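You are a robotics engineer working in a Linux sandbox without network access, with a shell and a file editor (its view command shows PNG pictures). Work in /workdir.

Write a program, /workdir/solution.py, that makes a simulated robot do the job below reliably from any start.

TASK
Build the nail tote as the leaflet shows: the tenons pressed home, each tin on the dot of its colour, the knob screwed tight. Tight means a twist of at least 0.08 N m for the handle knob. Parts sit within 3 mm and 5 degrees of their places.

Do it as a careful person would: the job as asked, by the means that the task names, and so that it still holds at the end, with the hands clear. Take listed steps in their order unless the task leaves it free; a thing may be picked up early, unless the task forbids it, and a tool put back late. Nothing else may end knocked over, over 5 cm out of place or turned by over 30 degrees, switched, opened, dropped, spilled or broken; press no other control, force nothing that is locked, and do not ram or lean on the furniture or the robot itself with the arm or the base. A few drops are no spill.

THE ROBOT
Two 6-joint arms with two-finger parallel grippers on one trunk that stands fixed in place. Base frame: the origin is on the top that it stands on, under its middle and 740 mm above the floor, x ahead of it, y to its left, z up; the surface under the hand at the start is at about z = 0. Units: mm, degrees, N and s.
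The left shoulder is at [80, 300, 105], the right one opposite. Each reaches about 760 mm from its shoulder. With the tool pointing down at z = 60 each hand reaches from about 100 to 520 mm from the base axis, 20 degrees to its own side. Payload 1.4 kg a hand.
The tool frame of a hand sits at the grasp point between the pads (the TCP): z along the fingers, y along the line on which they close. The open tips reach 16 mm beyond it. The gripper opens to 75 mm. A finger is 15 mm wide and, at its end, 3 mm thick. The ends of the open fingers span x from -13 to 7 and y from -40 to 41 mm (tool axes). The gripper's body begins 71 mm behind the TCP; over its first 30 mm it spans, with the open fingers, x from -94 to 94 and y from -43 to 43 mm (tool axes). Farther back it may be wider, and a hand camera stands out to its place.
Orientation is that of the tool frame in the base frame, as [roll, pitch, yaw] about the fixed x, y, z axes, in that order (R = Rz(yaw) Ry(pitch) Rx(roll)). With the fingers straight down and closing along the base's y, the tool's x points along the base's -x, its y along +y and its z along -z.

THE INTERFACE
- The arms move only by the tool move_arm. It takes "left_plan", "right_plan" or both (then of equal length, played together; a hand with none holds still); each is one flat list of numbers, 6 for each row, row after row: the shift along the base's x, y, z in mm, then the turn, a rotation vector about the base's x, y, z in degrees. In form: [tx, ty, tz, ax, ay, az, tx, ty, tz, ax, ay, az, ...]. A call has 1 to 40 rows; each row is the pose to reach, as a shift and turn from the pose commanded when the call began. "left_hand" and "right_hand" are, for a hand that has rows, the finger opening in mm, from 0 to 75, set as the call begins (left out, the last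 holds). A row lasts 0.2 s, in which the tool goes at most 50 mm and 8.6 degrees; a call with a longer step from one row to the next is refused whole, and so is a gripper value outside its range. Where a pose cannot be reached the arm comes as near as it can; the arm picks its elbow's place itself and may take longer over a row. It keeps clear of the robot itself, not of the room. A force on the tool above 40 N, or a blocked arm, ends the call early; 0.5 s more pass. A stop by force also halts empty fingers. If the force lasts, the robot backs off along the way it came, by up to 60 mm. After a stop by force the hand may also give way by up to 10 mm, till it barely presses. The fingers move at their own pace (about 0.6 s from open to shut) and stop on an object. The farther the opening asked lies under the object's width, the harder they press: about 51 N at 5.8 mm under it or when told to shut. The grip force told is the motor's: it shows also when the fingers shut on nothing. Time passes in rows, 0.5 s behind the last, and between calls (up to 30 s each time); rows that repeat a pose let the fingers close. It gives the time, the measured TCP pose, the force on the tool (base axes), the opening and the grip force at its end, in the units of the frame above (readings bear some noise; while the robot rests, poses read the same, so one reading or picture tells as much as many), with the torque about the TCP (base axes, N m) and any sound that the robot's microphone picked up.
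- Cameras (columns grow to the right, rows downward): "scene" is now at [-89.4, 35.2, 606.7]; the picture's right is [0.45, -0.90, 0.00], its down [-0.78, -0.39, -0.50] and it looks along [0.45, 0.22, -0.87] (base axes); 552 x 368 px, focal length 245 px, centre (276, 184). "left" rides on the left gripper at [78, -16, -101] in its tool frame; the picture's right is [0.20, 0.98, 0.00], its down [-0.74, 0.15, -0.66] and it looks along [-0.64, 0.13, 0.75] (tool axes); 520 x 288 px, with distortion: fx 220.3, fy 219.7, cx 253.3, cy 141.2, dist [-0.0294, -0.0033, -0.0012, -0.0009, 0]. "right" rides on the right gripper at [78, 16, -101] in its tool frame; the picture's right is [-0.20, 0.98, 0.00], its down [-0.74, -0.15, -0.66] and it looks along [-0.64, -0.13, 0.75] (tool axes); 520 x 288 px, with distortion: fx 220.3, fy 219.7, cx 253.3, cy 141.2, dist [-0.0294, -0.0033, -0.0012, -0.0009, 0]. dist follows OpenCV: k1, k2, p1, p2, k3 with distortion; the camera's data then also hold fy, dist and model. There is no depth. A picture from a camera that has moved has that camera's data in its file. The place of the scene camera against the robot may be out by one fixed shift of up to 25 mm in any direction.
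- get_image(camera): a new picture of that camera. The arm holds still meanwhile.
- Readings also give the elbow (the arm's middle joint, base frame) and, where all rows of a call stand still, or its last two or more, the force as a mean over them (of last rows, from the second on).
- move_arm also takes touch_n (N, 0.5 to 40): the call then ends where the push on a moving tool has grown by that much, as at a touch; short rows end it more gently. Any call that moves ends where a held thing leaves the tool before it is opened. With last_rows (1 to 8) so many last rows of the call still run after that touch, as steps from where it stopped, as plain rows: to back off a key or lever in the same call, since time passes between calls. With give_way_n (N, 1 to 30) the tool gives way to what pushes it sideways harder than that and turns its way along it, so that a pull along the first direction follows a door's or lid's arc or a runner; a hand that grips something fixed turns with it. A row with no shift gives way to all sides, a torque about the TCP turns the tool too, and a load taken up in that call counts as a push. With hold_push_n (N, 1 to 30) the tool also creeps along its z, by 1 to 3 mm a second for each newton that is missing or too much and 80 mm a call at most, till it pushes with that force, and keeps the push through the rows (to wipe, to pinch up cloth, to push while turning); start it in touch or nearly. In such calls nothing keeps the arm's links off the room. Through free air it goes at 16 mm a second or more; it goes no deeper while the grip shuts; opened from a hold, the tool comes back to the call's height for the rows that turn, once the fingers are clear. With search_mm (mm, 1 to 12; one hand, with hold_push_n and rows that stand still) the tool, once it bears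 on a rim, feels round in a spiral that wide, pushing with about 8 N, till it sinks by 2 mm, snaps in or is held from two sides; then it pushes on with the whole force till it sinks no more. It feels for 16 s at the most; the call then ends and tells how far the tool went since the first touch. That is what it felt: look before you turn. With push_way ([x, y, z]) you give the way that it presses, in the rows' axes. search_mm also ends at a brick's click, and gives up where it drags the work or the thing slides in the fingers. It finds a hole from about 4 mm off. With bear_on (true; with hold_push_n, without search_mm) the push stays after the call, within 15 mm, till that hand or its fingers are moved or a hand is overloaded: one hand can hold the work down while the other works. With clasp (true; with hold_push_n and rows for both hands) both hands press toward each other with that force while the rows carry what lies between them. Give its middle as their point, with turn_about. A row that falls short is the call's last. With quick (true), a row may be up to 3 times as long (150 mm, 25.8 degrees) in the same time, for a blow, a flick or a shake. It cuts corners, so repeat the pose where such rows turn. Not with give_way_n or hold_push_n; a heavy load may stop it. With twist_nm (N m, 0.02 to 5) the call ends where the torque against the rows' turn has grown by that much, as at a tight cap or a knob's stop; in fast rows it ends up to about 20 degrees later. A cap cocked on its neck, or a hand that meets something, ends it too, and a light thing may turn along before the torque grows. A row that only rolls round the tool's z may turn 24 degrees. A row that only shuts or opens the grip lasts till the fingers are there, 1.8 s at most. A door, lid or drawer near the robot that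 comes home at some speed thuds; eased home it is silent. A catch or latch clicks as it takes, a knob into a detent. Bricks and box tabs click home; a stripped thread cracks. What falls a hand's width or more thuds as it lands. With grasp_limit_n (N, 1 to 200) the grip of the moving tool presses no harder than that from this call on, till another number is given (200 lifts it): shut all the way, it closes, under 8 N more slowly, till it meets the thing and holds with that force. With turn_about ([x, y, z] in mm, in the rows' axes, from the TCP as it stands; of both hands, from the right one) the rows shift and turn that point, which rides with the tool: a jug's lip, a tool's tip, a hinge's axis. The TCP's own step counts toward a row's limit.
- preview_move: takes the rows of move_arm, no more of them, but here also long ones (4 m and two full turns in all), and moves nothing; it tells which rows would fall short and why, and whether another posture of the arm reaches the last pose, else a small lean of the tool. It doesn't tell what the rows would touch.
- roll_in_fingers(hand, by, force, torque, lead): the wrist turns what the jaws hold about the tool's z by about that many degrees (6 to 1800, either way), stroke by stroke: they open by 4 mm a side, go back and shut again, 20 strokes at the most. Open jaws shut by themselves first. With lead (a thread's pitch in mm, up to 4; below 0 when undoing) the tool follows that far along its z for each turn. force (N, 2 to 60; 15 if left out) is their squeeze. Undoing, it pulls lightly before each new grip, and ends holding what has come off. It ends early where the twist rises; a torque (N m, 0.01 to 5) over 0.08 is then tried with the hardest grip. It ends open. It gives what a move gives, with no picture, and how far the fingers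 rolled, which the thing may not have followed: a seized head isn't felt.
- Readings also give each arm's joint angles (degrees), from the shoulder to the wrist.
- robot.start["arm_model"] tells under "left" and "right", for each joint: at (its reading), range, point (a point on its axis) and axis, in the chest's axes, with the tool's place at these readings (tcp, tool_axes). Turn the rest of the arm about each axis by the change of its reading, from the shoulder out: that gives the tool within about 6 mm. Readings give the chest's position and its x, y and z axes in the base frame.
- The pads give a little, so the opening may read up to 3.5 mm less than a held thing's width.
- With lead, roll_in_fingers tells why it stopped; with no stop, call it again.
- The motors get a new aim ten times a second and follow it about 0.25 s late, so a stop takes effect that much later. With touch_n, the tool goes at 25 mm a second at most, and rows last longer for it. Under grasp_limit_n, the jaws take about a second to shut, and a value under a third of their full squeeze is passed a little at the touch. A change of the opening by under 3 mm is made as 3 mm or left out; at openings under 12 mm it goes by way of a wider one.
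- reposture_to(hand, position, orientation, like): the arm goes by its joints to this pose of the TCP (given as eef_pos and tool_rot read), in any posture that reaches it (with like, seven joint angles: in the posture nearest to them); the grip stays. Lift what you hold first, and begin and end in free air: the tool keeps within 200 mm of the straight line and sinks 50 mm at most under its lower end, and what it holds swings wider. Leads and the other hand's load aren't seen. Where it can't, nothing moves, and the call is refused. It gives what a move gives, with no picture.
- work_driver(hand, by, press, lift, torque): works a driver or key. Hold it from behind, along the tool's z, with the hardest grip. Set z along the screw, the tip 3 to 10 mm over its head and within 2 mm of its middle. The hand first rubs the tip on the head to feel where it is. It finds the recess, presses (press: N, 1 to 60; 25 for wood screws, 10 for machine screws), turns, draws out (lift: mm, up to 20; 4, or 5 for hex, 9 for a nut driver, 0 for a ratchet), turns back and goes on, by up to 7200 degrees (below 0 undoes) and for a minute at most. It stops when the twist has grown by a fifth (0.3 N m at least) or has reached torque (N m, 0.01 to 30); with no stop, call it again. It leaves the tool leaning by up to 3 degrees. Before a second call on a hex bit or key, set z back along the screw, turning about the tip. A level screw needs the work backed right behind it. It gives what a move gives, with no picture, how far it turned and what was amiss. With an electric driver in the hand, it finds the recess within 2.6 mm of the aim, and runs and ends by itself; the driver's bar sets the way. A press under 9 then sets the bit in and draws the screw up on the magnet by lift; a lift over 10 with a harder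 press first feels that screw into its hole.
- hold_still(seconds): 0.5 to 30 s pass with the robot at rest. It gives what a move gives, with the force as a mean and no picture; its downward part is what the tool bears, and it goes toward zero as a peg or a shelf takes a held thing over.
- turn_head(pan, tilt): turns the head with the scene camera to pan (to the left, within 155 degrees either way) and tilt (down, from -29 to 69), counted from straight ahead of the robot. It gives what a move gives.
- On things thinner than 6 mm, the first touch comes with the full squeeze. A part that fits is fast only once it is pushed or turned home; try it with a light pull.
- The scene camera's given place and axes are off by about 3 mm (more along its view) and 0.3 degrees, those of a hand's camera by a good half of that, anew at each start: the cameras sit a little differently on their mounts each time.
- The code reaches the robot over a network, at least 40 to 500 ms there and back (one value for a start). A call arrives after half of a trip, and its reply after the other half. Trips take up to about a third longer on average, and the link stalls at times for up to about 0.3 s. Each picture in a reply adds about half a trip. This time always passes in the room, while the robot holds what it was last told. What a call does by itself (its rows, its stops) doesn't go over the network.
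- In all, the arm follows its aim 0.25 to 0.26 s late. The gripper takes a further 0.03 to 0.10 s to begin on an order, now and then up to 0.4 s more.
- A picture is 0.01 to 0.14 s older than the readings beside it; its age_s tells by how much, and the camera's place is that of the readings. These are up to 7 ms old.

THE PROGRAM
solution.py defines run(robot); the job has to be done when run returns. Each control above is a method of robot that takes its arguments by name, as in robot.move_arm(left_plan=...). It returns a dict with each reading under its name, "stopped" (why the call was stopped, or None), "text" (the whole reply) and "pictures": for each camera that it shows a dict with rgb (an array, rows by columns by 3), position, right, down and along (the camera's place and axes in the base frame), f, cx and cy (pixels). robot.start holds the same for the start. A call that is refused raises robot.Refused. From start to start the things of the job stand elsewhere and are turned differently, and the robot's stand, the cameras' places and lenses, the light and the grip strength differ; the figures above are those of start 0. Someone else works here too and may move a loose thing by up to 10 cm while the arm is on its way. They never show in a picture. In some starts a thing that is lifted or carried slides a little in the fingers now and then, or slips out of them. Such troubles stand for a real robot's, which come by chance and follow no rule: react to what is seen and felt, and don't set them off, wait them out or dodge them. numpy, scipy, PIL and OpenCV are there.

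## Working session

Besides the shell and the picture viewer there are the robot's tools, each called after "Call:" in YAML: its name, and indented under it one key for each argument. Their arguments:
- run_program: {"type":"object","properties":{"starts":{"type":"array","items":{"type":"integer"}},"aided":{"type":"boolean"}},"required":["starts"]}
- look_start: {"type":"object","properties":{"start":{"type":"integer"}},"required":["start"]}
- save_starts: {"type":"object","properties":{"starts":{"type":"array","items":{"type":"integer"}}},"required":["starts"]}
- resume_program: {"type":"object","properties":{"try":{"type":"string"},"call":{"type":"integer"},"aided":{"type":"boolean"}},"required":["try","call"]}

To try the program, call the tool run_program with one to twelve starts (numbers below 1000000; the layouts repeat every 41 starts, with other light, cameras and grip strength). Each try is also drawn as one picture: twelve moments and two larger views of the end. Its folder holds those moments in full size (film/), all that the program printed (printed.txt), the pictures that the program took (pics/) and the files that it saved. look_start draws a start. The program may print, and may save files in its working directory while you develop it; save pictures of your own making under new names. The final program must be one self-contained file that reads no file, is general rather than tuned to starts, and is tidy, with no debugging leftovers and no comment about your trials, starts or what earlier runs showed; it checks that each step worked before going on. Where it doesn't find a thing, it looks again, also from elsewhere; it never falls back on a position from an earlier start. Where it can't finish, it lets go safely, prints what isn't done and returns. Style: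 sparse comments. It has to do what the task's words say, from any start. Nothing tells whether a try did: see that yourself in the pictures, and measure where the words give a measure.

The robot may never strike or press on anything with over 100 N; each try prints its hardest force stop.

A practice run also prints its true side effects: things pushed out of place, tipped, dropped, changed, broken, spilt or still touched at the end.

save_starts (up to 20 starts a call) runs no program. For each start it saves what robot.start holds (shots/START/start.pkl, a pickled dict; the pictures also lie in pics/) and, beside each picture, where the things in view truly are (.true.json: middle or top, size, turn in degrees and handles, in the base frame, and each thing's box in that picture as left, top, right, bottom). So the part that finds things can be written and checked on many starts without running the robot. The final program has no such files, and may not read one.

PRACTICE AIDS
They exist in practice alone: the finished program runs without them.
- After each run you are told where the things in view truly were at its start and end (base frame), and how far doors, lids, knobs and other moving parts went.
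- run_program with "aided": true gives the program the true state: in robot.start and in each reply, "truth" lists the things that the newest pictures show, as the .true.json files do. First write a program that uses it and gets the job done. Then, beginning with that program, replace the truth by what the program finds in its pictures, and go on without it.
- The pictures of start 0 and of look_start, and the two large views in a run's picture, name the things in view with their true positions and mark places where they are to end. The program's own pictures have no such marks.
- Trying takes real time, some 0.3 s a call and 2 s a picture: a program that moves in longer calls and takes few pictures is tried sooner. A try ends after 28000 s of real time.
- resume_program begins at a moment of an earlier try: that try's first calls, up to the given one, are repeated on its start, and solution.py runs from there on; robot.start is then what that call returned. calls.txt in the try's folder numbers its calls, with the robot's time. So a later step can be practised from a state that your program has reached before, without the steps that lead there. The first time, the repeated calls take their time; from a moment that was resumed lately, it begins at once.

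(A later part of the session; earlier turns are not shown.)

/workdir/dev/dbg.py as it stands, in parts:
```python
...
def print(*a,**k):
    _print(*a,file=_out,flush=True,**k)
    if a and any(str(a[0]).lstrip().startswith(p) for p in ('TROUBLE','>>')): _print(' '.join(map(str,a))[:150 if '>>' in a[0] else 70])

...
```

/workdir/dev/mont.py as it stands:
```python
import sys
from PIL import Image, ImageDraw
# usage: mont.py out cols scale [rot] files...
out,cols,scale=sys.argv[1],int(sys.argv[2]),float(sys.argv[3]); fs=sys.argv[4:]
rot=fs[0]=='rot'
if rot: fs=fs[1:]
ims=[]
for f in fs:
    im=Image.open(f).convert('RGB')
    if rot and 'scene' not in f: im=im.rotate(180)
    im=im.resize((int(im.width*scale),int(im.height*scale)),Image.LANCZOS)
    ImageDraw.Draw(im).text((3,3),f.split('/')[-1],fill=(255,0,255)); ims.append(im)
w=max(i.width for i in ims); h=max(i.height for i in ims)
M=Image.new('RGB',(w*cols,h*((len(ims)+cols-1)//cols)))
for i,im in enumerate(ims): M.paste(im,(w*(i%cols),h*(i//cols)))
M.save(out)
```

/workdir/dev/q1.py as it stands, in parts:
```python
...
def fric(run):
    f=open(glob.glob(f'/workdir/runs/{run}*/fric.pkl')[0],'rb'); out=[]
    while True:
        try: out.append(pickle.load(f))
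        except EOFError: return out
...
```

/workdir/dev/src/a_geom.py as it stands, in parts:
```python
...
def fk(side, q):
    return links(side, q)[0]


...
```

Call:
run_program:
  starts: [0,1,2,4,5,6,7,10,20,22]
  aided: true

```text
start 0: the program ran to its end; ended at 1417 s after 926 calls; force stops 0; side effects: none; picture: runs/046_start0/film.png
truly, at the start (base frame, mm): tote floor middle [210.0, 120.0, 7.0], turned -90.0 degrees; long divider middle [335.0, 90.0, 24.0], turned -90.0 degrees; tote side middle [375.0, 90.0, 24.0], turned -90.0 degrees; tote side middle [415.0, 90.0, 24.0], turned -90.0 degrees; red nail tin middle [83.0, 18.0, 29.0], turned 103.0 degrees; yellow nail tin middle [91.0, 168.0, 29.0], turned -138.0 degrees; blue nail tin middle [350.0, -83.0, 29.0], turned 155.0 degrees; white nail tin middle [211.0, -56.0, 29.0], turned 26.0 degrees; black nail tin middle [86.0, -154.0, 29.0], turned -18.0 degrees; orange nail tin middle [215.0, -147.0, 29.0], turned 33.0 degrees; handle rod middle [359.0, 340.0, 22.0], turned 0.0 degrees; cross divider middle [210.0, 297.0, 30.0], turned -90.0 degrees; cross divider middle [210.0, 339.0, 30.0], turned -90.0 degrees; tote end middle [210.0, 381.0, 87.0], turned -90.0 degrees; tote end middle [210.0, 423.0, 87.0], turned -90.0 degrees; handle knob middle [209.0, -220.0, 11.0], turned -140.0 degrees
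truly, at the end (base frame, mm): tote floor middle [228.0, 76.0, 7.0], turned -91.0 degrees; long divider middle [228.0, 76.0, 34.0], turned -91.0 degrees; tote side middle [287.0, 75.0, 34.0], turned -90.0 degrees; tote side middle [170.0, 76.0, 34.0], turned -90.0 degrees; red nail tin middle [201.0, 139.0, 43.0], turned -16.0 degrees; yellow nail tin middle [201.0, 76.0, 43.0], turned 151.0 degrees; blue nail tin middle [199.0, 14.0, 43.0], turned 170.0 degrees; white nail tin middle [258.0, 139.0, 43.0], turned 93.0 degrees; black nail tin middle [259.0, 76.0, 43.0], turned 119.0 degrees; orange nail tin middle [257.0, 13.0, 43.0], turned -14.0 degrees; handle rod middle [229.0, 77.0, 144.0], turned 180.0 degrees; cross divider middle [229.0, 107.0, 28.0], turned -90.0 degrees; cross divider middle [228.0, 45.0, 28.0], turned -90.0 degrees; tote end middle [228.0, -20.0, 85.0], turned -91.0 degrees; tote end middle [229.0, 172.0, 85.0], turned -90.0 degrees; handle knob middle [228.0, -37.0, 144.0], turned 180.0 degrees
  TROUBLE the white tin is held up 95 [('set_tin', 1555), ('place_tin'
  TROUBLE the right arm would meet the robot 110 [('set_tin', 1555), (
  TROUBLE the orange is not where it was 123 [('set_tin', 1555), ('pla
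  TROUBLE the left arm would meet the robot 143 [('set_tin', 1555), ('
  TROUBLE the left arm would meet the robot 143 [('recover', 2029), ('
>> DONE 1416.9
>> verdict lon 0.0 sid 1.4 sid 0.1 red 2.1 yel 2.0 blu 0.6 whi 1.1 bla 2.0 ora 0.5 rod 1.4 cro 1.0 cro 0.0 end 0.1 end 1.0 kno 1.1

start 1: the program ran to its end; ended at 1193 s after 899 calls; force stops 0; side effects: nt rod is still touched; picture: runs/046_start1/film.png
truly, at the start (base frame, mm): tote floor middle [322.0, 139.0, 7.0], turned -94.0 degrees; long divider middle [435.0, 90.0, 24.0], turned -90.0 degrees; tote side middle [475.0, 90.0, 24.0], turned -90.0 degrees; tote side middle [515.0, 90.0, 24.0], turned -90.0 degrees; red nail tin middle [455.0, -103.0, 29.0], turned -8.0 degrees; yellow nail tin middle [385.0, -62.0, 29.0], turned -77.0 degrees; blue nail tin middle [452.0, -193.0, 29.0], turned 137.0 degrees; white nail tin middle [230.0, -38.0, 29.0], turned -170.0 degrees; black nail tin middle [89.0, 41.0, 29.0], turned -95.0 degrees; orange nail tin middle [301.0, -96.0, 29.0], turned -174.0 degrees; handle rod middle [459.0, 340.0, 22.0], turned 0.0 degrees; cross divider middle [310.0, 297.0, 30.0], turned -90.0 degrees; cross divider middle [310.0, 339.0, 30.0], turned -90.0 degrees; tote end middle [310.0, 381.0, 87.0], turned -90.0 degrees; tote end middle [310.0, 423.0, 87.0], turned -90.0 degrees; handle knob middle [123.0, 161.0, 11.0], turned 96.0 degrees
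truly, at the end (base frame, mm): tote floor middle [266.0, 83.0, 7.0], turned -91.0 degrees; long divider middle [267.0, 84.0, 34.0], turned -91.0 degrees; tote side middle [324.0, 82.0, 34.0], turned -91.0 degrees; tote side middle [209.0, 85.0, 34.0], turned -91.0 degrees; red nail tin middle [241.0, 147.0, 43.0], turned 18.0 degrees; yellow nail tin middle [237.0, 84.0, 43.0], turned -44.0 degrees; blue nail tin middle [238.0, 22.0, 43.0], turned -98.0 degrees; white nail tin middle [297.0, 145.0, 43.0], turned -92.0 degrees; black nail tin middle [297.0, 83.0, 43.0], turned 67.0 degrees; orange nail tin middle [295.0, 20.0, 43.0], turned 79.0 degrees; handle rod middle [266.0, 84.0, 144.0], turned 7.0 degrees; cross divider middle [267.0, 114.0, 28.0], turned -92.0 degrees; cross divider middle [266.0, 52.0, 28.0], turned -91.0 degrees; tote end middle [264.0, -13.0, 85.0], turned -91.0 degrees; tote end middle [269.0, 179.0, 85.0], turned -91.0 degrees; handle knob middle [123.0, 161.0, 11.0], turned 96.0 degrees
  TROUBLE the white tin is held up 105 [('set_tin', 1555), ('place_tin
  TROUBLE the rod sticks in its hole 192 [('fit_rod', 1867), ('thread_
  TROUBLE the rod sticks in its hole 213 [('fit_rod', 1867), ('thread_
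  TROUBLE the rod sticks in its hole 232 [('fit_rod', 1867), ('thread_
  TROUBLE the rod sticks in its hole 251 [('fit_rod', 1867), ('thread_
  TROUBLE the rod sticks in its hole 274 [('fit_rod', 1867), ('thread_
  TROUBLE the rod sticks in its hole 293 [('fit_rod', 1867), ('thread_
>> verdict lon 1.4 sid 0.1 sid 1.4 red 3.0 yel 0.5 blu 2.4 whi 0.8 bla 2.1 ora 1.2 rod 1.1 cro 0.4 cro 0.6 end 0.2 end 1.2 kno 272.8
CRASH Trouble('the rod sticks in its hole') [('run', 2203), ('attempt', 2051), ('fit_rod', 1867), ('thread_rod', 1827)]

start 2: the program ran to its end; ended at 1305 s after 793 calls; force stops 0; side effects: none; picture: runs/046_start2/film.png
truly, at the start (base frame, mm): tote floor middle [207.0, 190.0, 7.0], turned -88.0 degrees; long divider middle [335.0, 140.0, 24.0], turned -90.0 degrees; tote side middle [375.0, 140.0, 24.0], turned -90.0 degrees; tote side middle [415.0, 140.0, 24.0], turned -90.0 degrees; red nail tin middle [87.0, 1.0, 29.0], turned -127.0 degrees; yellow nail tin middle [280.0, 9.0, 29.0], turned 114.0 degrees; blue nail tin middle [196.0, -186.0, 29.0], turned -138.0 degrees; white nail tin middle [200.0, -28.0, 29.0], turned 61.0 degrees; black nail tin middle [398.0, -127.0, 29.0], turned -50.0 degrees; orange nail tin middle [320.0, -151.0, 29.0], turned -135.0 degrees; handle rod middle [359.0, 390.0, 22.0], turned 0.0 degrees; cross divider middle [210.0, 347.0, 30.0], turned -90.0 degrees; cross divider middle [210.0, 389.0, 30.0], turned -90.0 degrees; tote end middle [210.0, 431.0, 87.0], turned -90.0 degrees; tote end middle [210.0, 473.0, 87.0], turned -90.0 degrees; handle knob middle [206.0, 34.0, 11.0], turned -82.0 degrees
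truly, at the end (base frame, mm): tote floor middle [225.0, 61.0, 7.0], turned -91.0 degrees; long divider middle [225.0, 62.0, 34.0], turned -91.0 degrees; tote side middle [282.0, 61.0, 34.0], turned -91.0 degrees; tote side middle [167.0, 62.0, 34.0], turned -91.0 degrees; red nail tin middle [197.0, 126.0, 43.0], turned 143.0 degrees; yellow nail tin middle [197.0, 61.0, 43.0], turned -153.0 degrees; blue nail tin middle [195.0, 0.0, 43.0], turned -104.0 degrees; white nail tin middle [255.0, 124.0, 43.0], turned 168.0 degrees; black nail tin middle [255.0, 61.0, 43.0], turned -35.0 degrees; orange nail tin middle [253.0, -2.0, 43.0], turned 134.0 degrees; handle rod middle [225.0, 62.0, 143.0], turned -1.0 degrees; cross divider middle [225.0, 92.0, 28.0], turned -91.0 degrees; cross divider middle [224.0, 30.0, 28.0], turned -91.0 degrees; tote end middle [223.0, -35.0, 85.0], turned -91.0 degrees; tote end middle [226.0, 157.0, 85.0], turned -91.0 degrees; handle knob middle [224.0, -52.0, 143.0], turned -1.0 degrees
>> DONE 1304.8
>> verdict lon 1.0 sid 1.3 sid 0.3 red 2.1 yel 1.0 blu 1.1 whi 0.9 bla 1.0 ora 0.3 rod 1.5 cro 0.4 cro 0.6 end 0.8 end 0.4 kno 1.5

start 4: the program ran to its end; ended at 310 s after 187 calls; force stops 0; side effects: none; picture: runs/046_start4/film.png
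truly, at the start (base frame, mm): tote floor middle [213.0, 55.0, 7.0], turned -17.0 degrees; long divider middle [435.0, 40.0, 24.0], turned -90.0 degrees; tote side middle [475.0, 40.0, 24.0], turned -90.0 degrees; tote side middle [515.0, 40.0, 24.0], turned -90.0 degrees; red nail tin middle [384.0, 156.0, 29.0], turned 2.0 degrees; yellow nail tin middle [404.0, -141.0, 29.0], turned -38.0 degrees; blue nail tin middle [537.0, -195.0, 29.0], turned -147.0 degrees; white nail tin middle [231.0, -214.0, 29.0], turned -125.0 degrees; black nail tin middle [441.0, -213.0, 29.0], turned -58.0 degrees; orange nail tin middle [306.0, -213.0, 29.0], turned -165.0 degrees; handle rod middle [459.0, 290.0, 22.0], turned 0.0 degrees; cross divider middle [310.0, 247.0, 30.0], turned -90.0 degrees; cross divider middle [310.0, 289.0, 30.0], turned -90.0 degrees; tote end middle [310.0, 331.0, 87.0], turned -90.0 degrees; tote end middle [310.0, 373.0, 87.0], turned -90.0 degrees; handle knob middle [233.0, -95.0, 11.0], turned 145.0 degrees
truly, at the end (base frame, mm): tote floor middle [252.0, 79.0, 7.0], turned -92.0 degrees; long divider middle [435.0, 40.0, 24.0], turned -90.0 degrees; tote side middle [475.0, 40.0, 24.0], turned -90.0 degrees; tote side middle [515.0, 40.0, 24.0], turned -90.0 degrees; red nail tin middle [384.0, 156.0, 29.0], turned 2.0 degrees; yellow nail tin middle [404.0, -141.0, 29.0], turned -38.0 degrees; blue nail tin middle [537.0, -195.0, 29.0], turned -147.0 degrees; white nail tin middle [231.0, -214.0, 29.0], turned -125.0 degrees; black nail tin middle [441.0, -213.0, 29.0], turned -58.0 degrees; orange nail tin middle [306.0, -213.0, 29.0], turned -165.0 degrees; handle rod middle [459.0, 290.0, 22.0], turned 0.0 degrees; cross divider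 middle [253.0, 110.0, 28.0], turned -92.0 degrees; cross divider middle [251.0, 48.0, 28.0], turned -92.0 degrees; tote end middle [249.0, -17.0, 85.0], turned -92.0 degrees; tote end middle [210.0, 91.0, 60.0], turned -53.0 degrees; handle knob middle [233.0, -95.0, 11.0], turned 145.0 degrees
  TROUBLE the end 2 is not where it was 55 [('fit_panel', 1631), ('ins
>> DROP end 2 left t 274.3 [253.6 183.5  50.5  -0.5  -0.1  -2.8]
>> lies [210.0, 91.0, 60.0] -53.0 90
>> verdict lon 187.4 sid 169.5 sid 208.6 red 160.4 yel 285.8 blu 380.8 whi 358.7 bla 332.5 ora 230.7 rod 319.8 cro 0.1 cro 0.1 end 0.3 end 98.4 kno 14
CRASH SystemError() [('run', 2117), ('run', 2203), ('attempt', 2057), ('mislay', 2019)]

start 5: the program ran to its end; ended at 1417 s after 788 calls; force stops 0; side effects: none; picture: runs/046_start5/film.png
truly, at the start (base frame, mm): tote floor middle [316.0, 14.0, 7.0], turned -88.0 degrees; long divider middle [435.0, -10.0, 24.0], turned -90.0 degrees; tote side middle [475.0, -10.0, 24.0], turned -90.0 degrees; tote side middle [515.0, -10.0, 24.0], turned -90.0 degrees; red nail tin middle [256.0, -164.0, 29.0], turned 81.0 degrees; yellow nail tin middle [252.0, -256.0, 29.0], turned -34.0 degrees; blue nail tin middle [482.0, -299.0, 29.0], turned 15.0 degrees; white nail tin middle [127.0, 42.0, 29.0], turned -35.0 degrees; black nail tin middle [177.0, -294.0, 29.0], turned -16.0 degrees; orange nail tin middle [72.0, -110.0, 29.0], turned 24.0 degrees; handle rod middle [459.0, 240.0, 22.0], turned 0.0 degrees; cross divider middle [310.0, 197.0, 30.0], turned -90.0 degrees; cross divider middle [310.0, 239.0, 30.0], turned -90.0 degrees; tote end middle [310.0, 281.0, 87.0], turned -90.0 degrees; tote end middle [310.0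, 323.0, 87.0], turned -90.0 degrees; handle knob middle [396.0, -200.0, 11.0], turned -128.0 degrees
truly, at the end (base frame, mm): tote floor middle [255.0, 53.0, 7.0], turned -90.0 degrees; long divider middle [255.0, 53.0, 34.0], turned -90.0 degrees; tote side middle [313.0, 53.0, 34.0], turned -90.0 degrees; tote side middle [197.0, 53.0, 34.0], turned -90.0 degrees; red nail tin middle [227.0, 117.0, 43.0], turned 111.0 degrees; yellow nail tin middle [226.0, 53.0, 43.0], turned 21.0 degrees; blue nail tin middle [226.0, -8.0, 43.0], turned -152.0 degrees; white nail tin middle [284.0, 115.0, 43.0], turned -8.0 degrees; black nail tin middle [284.0, 53.0, 43.0], turned -175.0 degrees; orange nail tin middle [285.0, -10.0, 43.0], turned 54.0 degrees; handle rod middle [255.0, 54.0, 144.0], turned 180.0 degrees; cross divider middle [255.0, 84.0, 28.0], turned -90.0 degrees; cross divider middle [255.0, 22.0, 28.0], turned -90.0 degrees; tote end middle [254.0, -43.0, 85.0], turned -90.0 degrees; tote end middle [255.0, 149.0, 85.0], turned -90.0 degrees; handle knob middle [255.0, -60.0, 144.0], turned 180.0 degrees
  TROUBLE the white tin is off its dot 105 [('set_tin', 1557)]
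  TROUBLE the right arm cannot stand there 110 [('set_tin', 1555), ('p
>> DONE 1416.0
>> verdict lon 0.0 sid 0.4 sid 0.4 red 1.5 yel 0.2 blu 1.4 whi 0.5 bla 0.2 ora 1.4 rod 1.1 cro 0.2 cro 0.2 end 0.4 end 0.7 kno 1.3

start 6: the program ran to its end; ended at 555 s after 357 calls; force stops 0; side effects: none; picture: runs/046_start6/film.png
truly, at the start (base frame, mm): tote floor middle [324.0, 159.0, 7.0], turned -91.0 degrees; long divider middle [435.0, 140.0, 24.0], turned -90.0 degrees; tote side middle [475.0, 140.0, 24.0], turned -90.0 degrees; tote side middle [515.0, 140.0, 24.0], turned -90.0 degrees; red nail tin middle [250.0, -69.0, 29.0], turned -103.0 degrees; yellow nail tin middle [115.0, 12.0, 29.0], turned 138.0 degrees; blue nail tin middle [139.0, -145.0, 29.0], turned -64.0 degrees; white nail tin middle [37.0, 127.0, 29.0], turned -107.0 degrees; black nail tin middle [376.0, -67.0, 29.0], turned 180.0 degrees; orange nail tin middle [577.0, -92.0, 29.0], turned -95.0 degrees; handle rod middle [459.0, 390.0, 22.0], turned 0.0 degrees; cross divider middle [310.0, 347.0, 30.0], turned -90.0 degrees; cross divider middle [310.0, 389.0, 30.0], turned -90.0 degrees; tote end middle [310.0, 431.0, 87.0], turned -90.0 degrees; tote end middle [310.0, 473.0, 87.0], turned -90.0 degrees; handle knob middle [398.0, -127.0, 11.0], turned 86.0 degrees
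truly, at the end (base frame, mm): tote floor middle [247.0, 85.0, 7.0], turned -90.0 degrees; long divider middle [248.0, 86.0, 34.0], turned -90.0 degrees; tote side middle [306.0, 86.0, 34.0], turned -89.0 degrees; tote side middle [190.0, 85.0, 34.0], turned -90.0 degrees; red nail tin middle [258.0, -157.0, 29.0], turned -118.0 degrees; yellow nail tin middle [115.0, 12.0, 29.0], turned 138.0 degrees; blue nail tin middle [139.0, -145.0, 29.0], turned -64.0 degrees; white nail tin middle [37.0, 127.0, 29.0], turned -107.0 degrees; black nail tin middle [376.0, -67.0, 29.0], turned 180.0 degrees; orange nail tin middle [577.0, -92.0, 29.0], turned -95.0 degrees; handle rod middle [459.0, 390.0, 22.0], turned 0.0 degrees; cross divider middle [247.0, 116.0, 28.0], turned -90.0 degrees; cross divider middle [248.0, 54.0, 28.0], turned -90.0 degrees; tote end middle [248.0, -11.0, 85.0], turned -90.0 degrees; tote end middle [247.0, 181.0, 85.0], turned -90.0 degrees; handle knob middle [398.0, -127.0, 11.0], turned 86.0 degrees
  TROUBLE the white is not where it was 99 [('set_tin', 1555), ('place
  TROUBLE the white is not where it was 102 [('set_tin', 1555), ('plac
  TROUBLE the left arm would meet the robot 102 [('recover', 2029), ('
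  TROUBLE the left arm would meet the robot 102 [('recover', 2029), ('
  TROUBLE the left arm would meet the robot 102 [('recover', 2029), ('
  TROUBLE the left arm would meet the robot 102 [('recover', 2029), ('
>> verdict lon 1.4 sid 1.1 sid 1.1 red 307.3 yel 126.9 blu 185.7 whi 239.8 bla 182.7 ora 321.9 rod 390.9 cro 0.3 cro 0.7 end 0.1 end 0.8 kno 223.1
CRASH Blocked('the left arm would meet the robot') [('follow', 1036), ('send', 2149), ('send', 968), ('vet', 1011)]

start 7: the program ran to its end; ended at 146 s after 51 calls; force stops 0; side effects: none; picture: runs/046_start7/film.png
truly, at the start (base frame, mm): tote floor middle [257.0, 167.0, 7.0], turned -112.0 degrees; long divider middle [435.0, 140.0, 24.0], turned -90.0 degrees; tote side middle [475.0, 140.0, 24.0], turned -90.0 degrees; tote side middle [515.0, 140.0, 24.0], turned -90.0 degrees; red nail tin middle [403.0, -86.0, 29.0], turned 139.0 degrees; yellow nail tin middle [290.0, -99.0, 29.0], turned 53.0 degrees; blue nail tin middle [533.0, -122.0, 29.0], turned 138.0 degrees; white nail tin middle [378.0, -15.0, 29.0], turned -71.0 degrees; black nail tin middle [280.0, -181.0, 29.0], turned -35.0 degrees; orange nail tin middle [64.0, 97.0, 29.0], turned 101.0 degrees; handle rod middle [459.0, 390.0, 22.0], turned 0.0 degrees; cross divider middle [310.0, 347.0, 30.0], turned -90.0 degrees; cross divider middle [310.0, 389.0, 30.0], turned -90.0 degrees; tote end middle [310.0, 431.0, 87.0], turned -90.0 degrees; tote end middle [310.0, 473.0, 87.0], turned -90.0 degrees; handle knob middle [186.0, -11.0, 11.0], turned -20.0 degrees
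truly, at the end (base frame, mm): tote floor middle [257.0, 167.0, 7.0], turned -112.0 degrees; long divider middle [435.0, 140.0, 24.0], turned -90.0 degrees; tote side middle [475.0, 140.0, 24.0], turned -90.0 degrees; tote side middle [515.0, 140.0, 24.0], turned -90.0 degrees; red nail tin middle [403.0, -86.0, 29.0], turned 139.0 degrees; yellow nail tin middle [290.0, -99.0, 29.0], turned 53.0 degrees; blue nail tin middle [533.0, -122.0, 29.0], turned 138.0 degrees; white nail tin middle [378.0, -15.0, 29.0], turned -71.0 degrees; black nail tin middle [280.0, -181.0, 29.0], turned -35.0 degrees; orange nail tin middle [64.0, 97.0, 29.0], turned 101.0 degrees; handle rod middle [459.0, 390.0, 22.0], turned 0.0 degrees; cross divider middle [310.0, 347.0, 30.0], turned -90.0 degrees; cross divider middle [310.0, 389.0, 30.0], turned -90.0 degrees; tote end middle [310.0, 431.0, 87.0], turned -90.0 degrees; tote end middle [310.0, 473.0, 87.0], turned -90.0 degrees; handle knob middle [186.0, -11.0, 11.0], turned -20.0 degrees
  TROUBLE the knob is not where it was 24 [('set_floor', 1537), ('move
  TROUBLE the knob is not where it was 27 [('set_floor', 1537), ('move
  TROUBLE the knob is not where it was 30 [('set_floor', 1537), ('move
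  TROUBLE the knob is not where it was 33 [('set_floor', 1537), ('move
  TROUBLE the knob is not where it was 36 [('set_floor', 1537), ('move
  TROUBLE the knob is not where it was 39 [('set_floor', 1537), ('move
>> verdict lon 180.3 sid 164.2 sid 204.1 red 355.7 yel 283.2 blu 405.0 whi 241.5 bla 338.1 ora 198.5 rod 324.4 cro 156.7 cro 197.5 end 175.1 end 216.9
CRASH Lost('the knob is not where it was') [('set_floor', 1537), ('move_aside', 1487), ('pick', 1444), ('take', 1416)]

start 10: the program ran to its end; ended at 1183 s after 672 calls; force stops 0; side effects: nt rod is still touched; nt end2 is still touched; picture: runs/046_start10/film.png
truly, at the start (base frame, mm): tote floor middle [249.0, 142.0, 7.0], turned -85.0 degrees; long divider middle [385.0, 90.0, 24.0], turned -90.0 degrees; tote side middle [425.0, 90.0, 24.0], turned -90.0 degrees; tote side middle [465.0, 90.0, 24.0], turned -90.0 degrees; red nail tin middle [258.0, -47.0, 29.0], turned 125.0 degrees; yellow nail tin middle [244.0, -268.0, 29.0], turned -3.0 degrees; blue nail tin middle [92.0, -52.0, 29.0], turned 73.0 degrees; white nail tin middle [65.0, 86.0, 29.0], turned 152.0 degrees; black nail tin middle [185.0, -103.0, 29.0], turned 152.0 degrees; orange nail tin middle [507.0, -154.0, 29.0], turned 71.0 degrees; handle rod middle [409.0, 340.0, 22.0], turned 0.0 degrees; cross divider middle [260.0, 297.0, 30.0], turned -90.0 degrees; cross divider middle [260.0, 339.0, 30.0], turned -90.0 degrees; tote end middle [260.0, 381.0, 87.0], turned -90.0 degrees; tote end middle [260.0, 423.0, 87.0], turned -90.0 degrees; handle knob middle [108.0, 155.0, 11.0], turned 28.0 degrees
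truly, at the end (base frame, mm): tote floor middle [282.0, 34.0, 7.0], turned -85.0 degrees; long divider middle [282.0, 34.0, 34.0], turned -85.0 degrees; tote side middle [340.0, 39.0, 34.0], turned -85.0 degrees; tote side middle [224.0, 29.0, 34.0], turned -85.0 degrees; red nail tin middle [248.0, 89.0, 43.0], turned 143.0 degrees; yellow nail tin middle [257.0, 26.0, 43.0], turned 80.0 degrees; blue nail tin middle [263.0, -37.0, 43.0], turned 164.0 degrees; white nail tin middle [309.0, 96.0, 43.0], turned 39.0 degrees; black nail tin middle [316.0, 33.0, 43.0], turned 150.0 degrees; orange nail tin middle [320.0, -31.0, 43.0], turned 53.0 degrees; handle rod middle [278.0, 46.0, 142.0], turned 5.0 degrees; cross divider middle [279.0, 65.0, 28.0], turned -85.0 degrees; cross divider middle [284.0, 3.0, 28.0], turned -85.0 degrees; tote end middle [290.0, -62.0, 85.0], turned -85.0 degrees; tote end middle [274.0, 130.0, 85.0], turned -85.0 degrees; handle knob middle [336.0, -335.0, 14.0], turned -47.0 degrees
  TROUBLE the knob is not where it was 194 [('fit_knob', 1896), ('tigh
>> DROP knob floor t 1176.5 [252.2 -27.9 144.   70.   68.8 -70. ]
>> verdict lon 0.0 sid 5.9 sid 6.0 red 10.0 yel 9.4 blu 14.2 whi 3.0 bla 5.0 ora 10.2 rod 12.8 cro 3.5 cro 2.5 end 9.6 end 9.6 kno 291.7
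CRASH Trouble('stopped in row 11 (right hand): the held thing left the tool; the commanded pose is now the [('go', 1071), ('follow', 1036), ('send', 2149), ('send', 981)]

start 20: the program ran to its end; ended at 1558 s after 1000 calls; force stops 0; side effects: none; picture: runs/046_start20/film.png
truly, at the start (base frame, mm): tote floor middle [262.0, 134.0, 7.0], turned -94.0 degrees; long divider middle [385.0, 90.0, 24.0], turned -90.0 degrees; tote side middle [425.0, 90.0, 24.0], turned -90.0 degrees; tote side middle [465.0, 90.0, 24.0], turned -90.0 degrees; red nail tin middle [194.0, -40.0, 29.0], turned -111.0 degrees; yellow nail tin middle [591.0, -152.0, 29.0], turned 14.0 degrees; blue nail tin middle [317.0, -49.0, 29.0], turned 176.0 degrees; white nail tin middle [413.0, -151.0, 29.0], turned 137.0 degrees; black nail tin middle [55.0, 111.0, 29.0], turned 6.0 degrees; orange nail tin middle [4.0, -119.0, 29.0], turned 71.0 degrees; handle rod middle [409.0, 340.0, 22.0], turned 0.0 degrees; cross divider middle [260.0, 297.0, 30.0], turned -90.0 degrees; cross divider middle [260.0, 339.0, 30.0], turned -90.0 degrees; tote end middle [260.0, 381.0, 87.0], turned -90.0 degrees; tote end middle [260.0, 423.0, 87.0], turned -90.0 degrees; handle knob middle [215.0, -217.0, 11.0], turned -105.0 degrees
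truly, at the end (base frame, mm): tote floor middle [261.0, 77.0, 7.0], turned -88.0 degrees; long divider middle [261.0, 77.0, 34.0], turned -88.0 degrees; tote side middle [319.0, 79.0, 34.0], turned -88.0 degrees; tote side middle [203.0, 75.0, 34.0], turned -88.0 degrees; red nail tin middle [231.0, 138.0, 43.0], turned -101.0 degrees; yellow nail tin middle [233.0, 75.0, 43.0], turned 44.0 degrees; blue nail tin middle [234.0, 12.0, 43.0], turned -149.0 degrees; white nail tin middle [287.0, 140.0, 43.0], turned -132.0 degrees; black nail tin middle [291.0, 76.0, 43.0], turned 128.0 degrees; orange nail tin middle [292.0, 15.0, 43.0], turned -105.0 degrees; handle rod middle [261.0, 78.0, 144.0], turned -178.0 degrees; cross divider middle [260.0, 108.0, 28.0], turned -88.0 degrees; cross divider middle [262.0, 46.0, 28.0], turned -88.0 degrees; tote end middle [264.0, -19.0, 85.0], turned -88.0 degrees; tote end middle [257.0, 173.0, 85.0], turned -88.0 degrees; handle knob middle [266.0, -36.0, 144.0], turned 2.0 degrees
  TROUBLE the end 2 does not go in 81 [('fit_panel', 1631), ('insert_p
  TROUBLE the white tin is held up 120 [('set_tin', 1555), ('place_tin
  TROUBLE the left arm would meet the robot 129 [('set_tin', 1555), ('
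  TROUBLE the black is not where it was 131 [('set_tin', 1555), ('plac
  TROUBLE the red is not where it was 152 [('set_tin', 1555), ('place_
>> DROP red right t 856.3 [328.1 -25.9 157.1  -1.4 -16.   54.1]
>> lies [296.0, -97.0, 29.0] -117.0 0
>> DONE 1557.5
>> verdict lon 0.0 sid 0.5 sid 0.5 red 1.6 yel 1.2 blu 1.5 whi 0.7 bla 2.4 ora 1.0 rod 1.1 cro 0.3 cro 0.3 end 1.1 end 0.2 kno 1.0

start 22: the program ran to its end; ended at 1081 s after 696 calls; force stops 1, the hardest at 48 N; side effects: nt rod is still touched; picture: runs/046_start22/film.png
truly, at the start (base frame, mm): tote floor middle [194.0, 54.0, 7.0], turned 13.0 degrees; long divider middle [385.0, -10.0, 24.0], turned -90.0 degrees; tote side middle [425.0, -10.0, 24.0], turned -90.0 degrees; tote side middle [465.0, -10.0, 24.0], turned -90.0 degrees; red nail tin middle [172.0, -235.0, 29.0], turned 13.0 degrees; yellow nail tin middle [305.0, -326.0, 29.0], turned -147.0 degrees; blue nail tin middle [477.0, -246.0, 29.0], turned 178.0 degrees; white nail tin middle [238.0, -132.0, 29.0], turned -155.0 degrees; black nail tin middle [375.0, -206.0, 29.0], turned 85.0 degrees; orange nail tin middle [135.0, -99.0, 29.0], turned 116.0 degrees; handle rod middle [409.0, 240.0, 22.0], turned 0.0 degrees; cross divider middle [260.0, 197.0, 30.0], turned -90.0 degrees; cross divider middle [260.0, 239.0, 30.0], turned -90.0 degrees; tote end middle [260.0, 281.0, 87.0], turned -90.0 degrees; tote end middle [260.0, 323.0, 87.0], turned -90.0 degrees; handle knob middle [272.0, -206.0, 11.0], turned 86.0 degrees
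truly, at the end (base frame, mm): tote floor middle [285.0, 37.0, 7.0], turned -99.0 degrees; long divider middle [285.0, 37.0, 34.0], turned -99.0 degrees; tote side middle [342.0, 29.0, 34.0], turned -99.0 degrees; tote side middle [228.0, 46.0, 34.0], turned -98.0 degrees; red nail tin middle [266.0, 105.0, 43.0], turned 96.0 degrees; yellow nail tin middle [256.0, 42.0, 43.0], turned -80.0 degrees; blue nail tin middle [248.0, -20.0, 43.0], turned 123.0 degrees; white nail tin middle [322.0, 97.0, 43.0], turned -87.0 degrees; black nail tin middle [314.0, 33.0, 43.0], turned 103.0 degrees; orange nail tin middle [305.0, -29.0, 43.0], turned 59.0 degrees; handle rod middle [299.0, 120.0, 145.0], turned -5.0 degrees; cross divider middle [290.0, 68.0, 28.0], turned -98.0 degrees; cross divider middle [281.0, 7.0, 28.0], turned 81.0 degrees; tote end middle [271.0, -57.0, 85.0], turned -98.0 degrees; tote end middle [299.0, 132.0, 85.0], turned -99.0 degrees; handle knob middle [272.0, -206.0, 11.0], turned 86.0 degrees
  TROUBLE the rod sticks in its hole 155 [('fit_rod', 1864), ('start_r
  TROUBLE the rod sticks in its hole 174 [('fit_rod', 1864), ('start_r
  TROUBLE the rod sticks in its hole 193 [('fit_rod', 1864), ('start_r
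  TROUBLE the rod sticks in its hole 212 [('fit_rod', 1864), ('start_r
  TROUBLE the rod sticks in its hole 231 [('fit_rod', 1864), ('start_r
  TROUBLE stopped in row 10 (right hand): the force on the tool passed
>> verdict lon 0.0 sid 4.8 sid 5.9 red 7.6 yel 3.4 blu 5.9 whi 4.6 bla 2.4 ora 5.8 rod 84.2 cro 3.3 cro 2.5 end 8.8 end 8.7 kno 185.4
CRASH Trouble('stopped in row 10 (right hand): the force on the tool passed its limit at 48 N (the reading [('go', 1071), ('follow', 1036), ('send', 2149), ('send', 981)]
```

```bash
cd /workdir/runs; for s in 0 1 20 5; do echo "## $s"; awk '/== CK white/{f=1} /== CK black/{f=0} f' 046_start$s/log.txt | sed -E 's/^  see ([0-9]+ .) .*(white [0-9.]+).*/see \1 \2/; s/^  see ([0-9]+ .) .*/see \1/' | cut -c1-140 | tr '\n' '|' | cut -c1-1700; echo; done
```

```text
## 0
== CK white tin call 307 pic 92 t 486.4|  tin right 12.1 37.0|see 93 r white 0.38|see 94 r white 0.36|  pick white right [  6.8   4.3 -22.2] [-0.5 -0.9 -0.6] [-0.5 -0.9 -0.6] 12.1|  grip right 0 39.3 50.9|see 95 r white 0.42|  TROUBLE the white tin is held up 95 [('set_tin', 1555), ('place_tin', 1578)]|see 96 s white 0.65|  tin right 11.6 37.0|see 97 r white 0.42|see 98 r white 0.54|see 99 r white 0.59|  grip right 49.0 49.5 0.1|see 100 r white 0.47|  set [ 0.3  0.4  0.7 -0.2  0.8 -0.6] [1.4 2.1]|  tin right 11.6 37.0|see 101 r white 0.47|see 102 r white 0.42|  pick white right [ -4.2   7.8 -21.2] [ 3.2 -1.6 -0.1] [-0.  -2.  -1.8] 11.6|  grip right 0 39.3 51.1|see 103 r white 0.50|  grip right 49.0 49.5 0.1|see 104 r white 0.48|  set [-0.4 -0.5  2.4 -1.  -0.3  4. ] [1.1 2. ]|  tin right 11.6 37.0|see 105 r white 0.49|see 106 r white 0.45|  pick white right [ -4.1   6.4 -22.3] [ 2.6 -1.5 -0.3] [ 0.3 -0.2  0.1] 11.6|  grip right 0 39.6 51.0|see 107 r white 0.59|  grip right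 49.0 49.5 0.0|see 108 r white 0.45|  set [-0.6  0.2  1.6 -1.1  0.5  3.4] [0.8 1. ]|

## 1
== CK white tin call 362 pic 102 t 527.3|  tin right 11.9 37.0|see 103 r white 0.45|see 104 r white 0.35|  pick white right [  7.4   0.1 -21. ] [0.6 1.3 1.6] [0.1 0.7 0.7] 11.9|  grip right 0 40.0 49.8|see 105 r white 0.40|  TROUBLE the white tin is held up 105 [('set_tin', 1555), ('place_tin', 1578)]|see 106 s white 0.62|  tin right 11.6 37.0|see 107 r white 0.37|see 108 r white 0.41|see 109 r white 0.55|  grip right 49.0 49.6 0.1|see 110 r white 0.40|  set [-0.2 -0.5  0.5  0.  -0.1  0.1] [0.9 0.2]|

## 20
== CK white tin call 445 pic 117 t 613.8|  tin right 11.8 37.0|see 118 r|see 119 r|  pick white right [  7.    3.5 -22.4] [1.  0.8 2.4] [-0.6 -0.8  0.3] 11.8|  grip right 0 39.5 51.6|see 120 r white 0.34|  TROUBLE the white tin is held up 120 [('set_tin', 1555), ('place_tin', 1578)]|see 121 s white 0.53|  tin right 11.6 37.0|see 122 r white 0.35|see 123 r white 0.42|see 124 r white 0.40|  grip right 49.0 49.4 0.1|see 125 r white 0.41|  set [ 0.4 -0.1  0.7  0.4  0.1 -1.3] [1.3 1.6]|  tin right 11.6 37.0|see 126 r white 0.38|see 127 r white 0.40|  pick white right [ -4.5   7.3 -21.5] [4.5 0.7 2.9] [-0.6 -2.6 -0.8] 11.6|  grip right 0 39.4 52.3|see 128 r white 0.45|  grip right 49.0 49.4 0.0|see 129 r white 0.38|  set [ 0.1 -0.5  0.6 -0.5  0.3  0.6] [-0.3 -0.6]|

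## 5
== CK white tin call 298 pic 89 t 493.5|  tin right 11.9 37.0|see 90 r white 0.34|see 91 r white 0.31|  pick white right [ -3.4   7.9 -20.9] [1.8 0.3 2.9] [1.4 0.2 0.6] 11.9|  grip right 0 39.2 56.9|see 92 r white 0.37|see 93 r white 0.39|see 94 r white 0.38|see 95 r white 0.44|  grip right 49.0 49.2 0.1|see 96 r white 0.42|  set [-0.8  0.3  1.2  0.3 -0.2 -1.2] [2.5 0. ]|  tin right 11.9 37.0|see 97 r white 0.43|see 98 r white 0.44|  pick white right [ -8.1   6.  -21.8] [2.3 0.4 0.7] [ 1.1 -1.2 -1.2] 11.9|  grip right 0 39.2 57.0|see 99 r white 0.55|  grip right 49.0 49.2 0.2|see 100 r white 0.44|  set [ 0.   0.4  1.3 -0.5  0.5 14.9] [2.3 0.9]|  tin right 12.0 37.0|see 101 r white 0.47|see 102 r white 0.47|  pick white right [ -5.7   5.4 -21.4] [ 1.9 -0.   0.3] [-0.5 -0.7 -1.7] 12.0|  grip right 0 39.2 57.3|see 103 r white 0.45|see 104 r white 0.37|  grip right 49.0 49.2 0.0|see 105 r white 0.45|  set [ 0.2  0.6  1.8  1.5  1.1 10.6] [3.2 1.7]|  TROUBLE the white tin is off its dot 105 [('set_tin', 1557)]|see 106 s white 0.56|  tin right 12.2 37.0|see 107 r white 0.43|see 108 r white 0.46|  pick white right [ -5.9   5.7 -20.9] [ 2.7 -0.2  1.6] [-0.  -1.2 -1.2] 12.2|  grip right 0 39.2 57.4|see 109 r white 0.59|  grip right 49.0 49.2 0.1|see 110 r white 0.48|  set [-0.1  0.   1.1 -0.6 -0.4 17.1] [0.6 0.5]|
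```

```bash
cd /workdir/dev; cat q1.py; cat > q12.py <<'E'
# dump the sends of a run between two pictures: python3 q12.py run fromcall n
from lib import *
import sys
run=sys.argv[1]; f=open(f'/workdir/runs/{run}/fric.pkl','rb'); L=[]
while True:
    try: L.append(pickle.load(f))
    except EOFError: break
np.set_printoptions(precision=1)
sel=[k for k,l in enumerate(L) if l[6]==sys.argv[2]]
a=sel[0]+int(sys.argv[3])
for k in range(a,a+int(sys.argv[4])):
    side,q0,aims,aim,q,st,load,f1,f2,force=L[k]
    print(k,side[0],load,f1,f2,len(aims),'tcp',fk(side,q)[:3,3],'cmd-tcp',fk(side,aim)[:3,3]-fk(side,q)[:3,3],'lag',aim-q,'F',force,'q',q.round())
E
python3 q12.py 046_start0 white 0 16; cd ../runs; python3 ../dev/mont.py /tmp/a.png 2 0.75 046_start0/o095_r.jpg 046_start0/o096_s.jpg 046_start0/o098_r.jpg 046_start0/o100_r.jpg
```

```text
from lib import *
import sys
def fric(run):
    f=open(glob.glob(f'/workdir/runs/{run}*/fric.pkl')[0],'rb'); out=[]
    while True:
        try: out.append(pickle.load(f))
        except EOFError: return out
if __name__=='__main__':
    R=fric(sys.argv[1]); name=sys.argv[2]; idx=[i for i,r in enumerate(R) if r[6]==name]
    for r in R[idx[0]-int(sys.argv[3]):idx[0]+int(sys.argv[4])]:
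        side,q0,aims,aim,q,st,load,f1,f2,force=r
        print(side[0],load,f1,f2,len(aims),'q',q.round(1),'dq',(q-q0).round(1),'lag',(aim-q).round(1),'F',force.round(0),fk(side,q)[:3,3].round(0))
15 r white follow line 7 tcp [217.8 -66.7 122.4] cmd-tcp [ 2.5 -1.7 13.4] lag [-0.1 -1.8 -1.2  1.   0.6 -0.9] F [-0.2  0.  -4.2] q [57. 15. 89. 79. 91. -3.]
16 r white follow go 8 tcp [ 298.5 -182.   124. ] cmd-tcp [-0.1 -4.4  3.5] lag [-0.4 -1.7  1.  -0.7  0.9  0.9] F [4.  2.6 1. ] q [27. 11. 93. 79. 91. -3.]
17 r white follow line 7 tcp [ 297.7 -178.    61.7] cmd-tcp [-3.5  1.4 -5.1] lag [ 0.1  0.8  0.5 -0.2 -0.7  0.4] F [ 0.3 -0.6 -0.5] q [ 28.  14. 104.  66.  90.  -2.]
18 r white follow line 4 tcp [ 298.8 -180.3   59.5] cmd-tcp [ 0.7 -6.7 -8.5] lag [-0.6  0.9  1.2 -1.1  1.  -1. ] F [0.7 2.4 5.8] q [ 27.  14. 105.  65.  90.  -3.]
19 r white relax put_down 2 tcp [ 297.6 -179.7   59.8] cmd-tcp [ 0.4 -1.1  2. ] lag [-0.2 -0.2 -0.3  0.4  0.1 -0.1] F [-0.6  0.3  1.1] q [ 27.  14. 105.  65.  90.  -2.]
20 r None relax release 2 tcp [ 297.3 -179.4   59.9] cmd-tcp [-0.5 -0.8  2.2] lag [-0.  -0.2 -0.2  0.5  0.1  0.1] F [ 1.5 -0.1 -0.6] q [ 27.  14. 105.  65.  90.  -3.]
21 r None grip grip 4 tcp [ 297.4 -179.7   59.9] cmd-tcp [-0.6 -0.5  2.2] lag [ 0.  -0.2 -0.2  0.5  0.1  0. ] F [-1.   0.6  0.1] q [ 27.  14. 105.  65.  90.  -3.]
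22 r None follow line 5 tcp [ 297.5 -179.7   88.1] cmd-tcp [ 1.7  0.7 10.9] lag [ 0.  -1.8 -0.8  0.6  0.1  0.1] F [-1.1 -0.5 -2.3] q [27. 14. 99. 72. 90. -3.]
23 r None follow go 26 tcp [215.5 110.7  46.9] cmd-tcp [ 2.8  6.2 -4.7] lag [ 0.2  1.3 -0.9 -0.6  0.9 -1.3] F [-0.9 -4.9 -1. ] q [  75.   39.   71.   73.   91. -105.]
24 r None follow line 1 tcp [217.2 109.   39.6] cmd-tcp [0.7 2.4 8.7] lag [-0.3 -1.6  0.6 -0.8 -0.7 -0.6] F [ 1.4  5.2 -0.1] q [  75.   39.   73.   71.   90. -105.]
25 r None settle take 2 tcp [219.5 110.2  40.1] cmd-tcp [ 5.   0.4 11.4] lag [-0.3 -1.8  0.5 -0.5  1.  -0.6] F [0.7 4.1 0.3] q [  75.   39.   73.   71.   91. -105.]
26 r None follow line 4 tcp [219.8 109.8  24.4] cmd-tcp [  0.1  -3.3 -12.7] lag [-0.4  1.4  0.4 -0.3 -0.6 -0.5] F [0.4 0.  1.7] q [  74.   39.   75.   68.   90. -105.]
27 r None settle take 2 tcp [219.7 109.9  25.3] cmd-tcp [ 0.2 -0.1 11.7] lag [-0.3 -1.9  0.3 -0.  -0.8  1.1] F [ 1.2  4.3 -0.9] q [  74.   39.   75.   68.   90. -105.]
28 r None grip grip 4 tcp [219.6 110.2  25.3] cmd-tcp [ 0.3 -0.4 11.7] lag [-0.3 -1.9  0.4  0.  -0.6  1. ] F [1.  4.8 0.3] q [  74.   39.   75.   68.   90. -105.]
29 r floor follow line 8 tcp [217.7 108.3  88.9] cmd-tcp [4.1 2.1 4.4] lag [-0.4  0.2 -1.3  0.5  0.2 -0.7] F [-2.  -6.5 -5.2] q [  74.   40.   59.   85.   89. -105.]
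30 r floor follow go 4 tcp [233.3  62.8  97.9] cmd-tcp [ 7.8 -0.5 15.7] lag [-0.5 -2.7  0.9 -1.3  1.5 -0.8] F [ 0.9  6.5 -1. ] q [  70.   28.   75.   79.   90. -109.]
```

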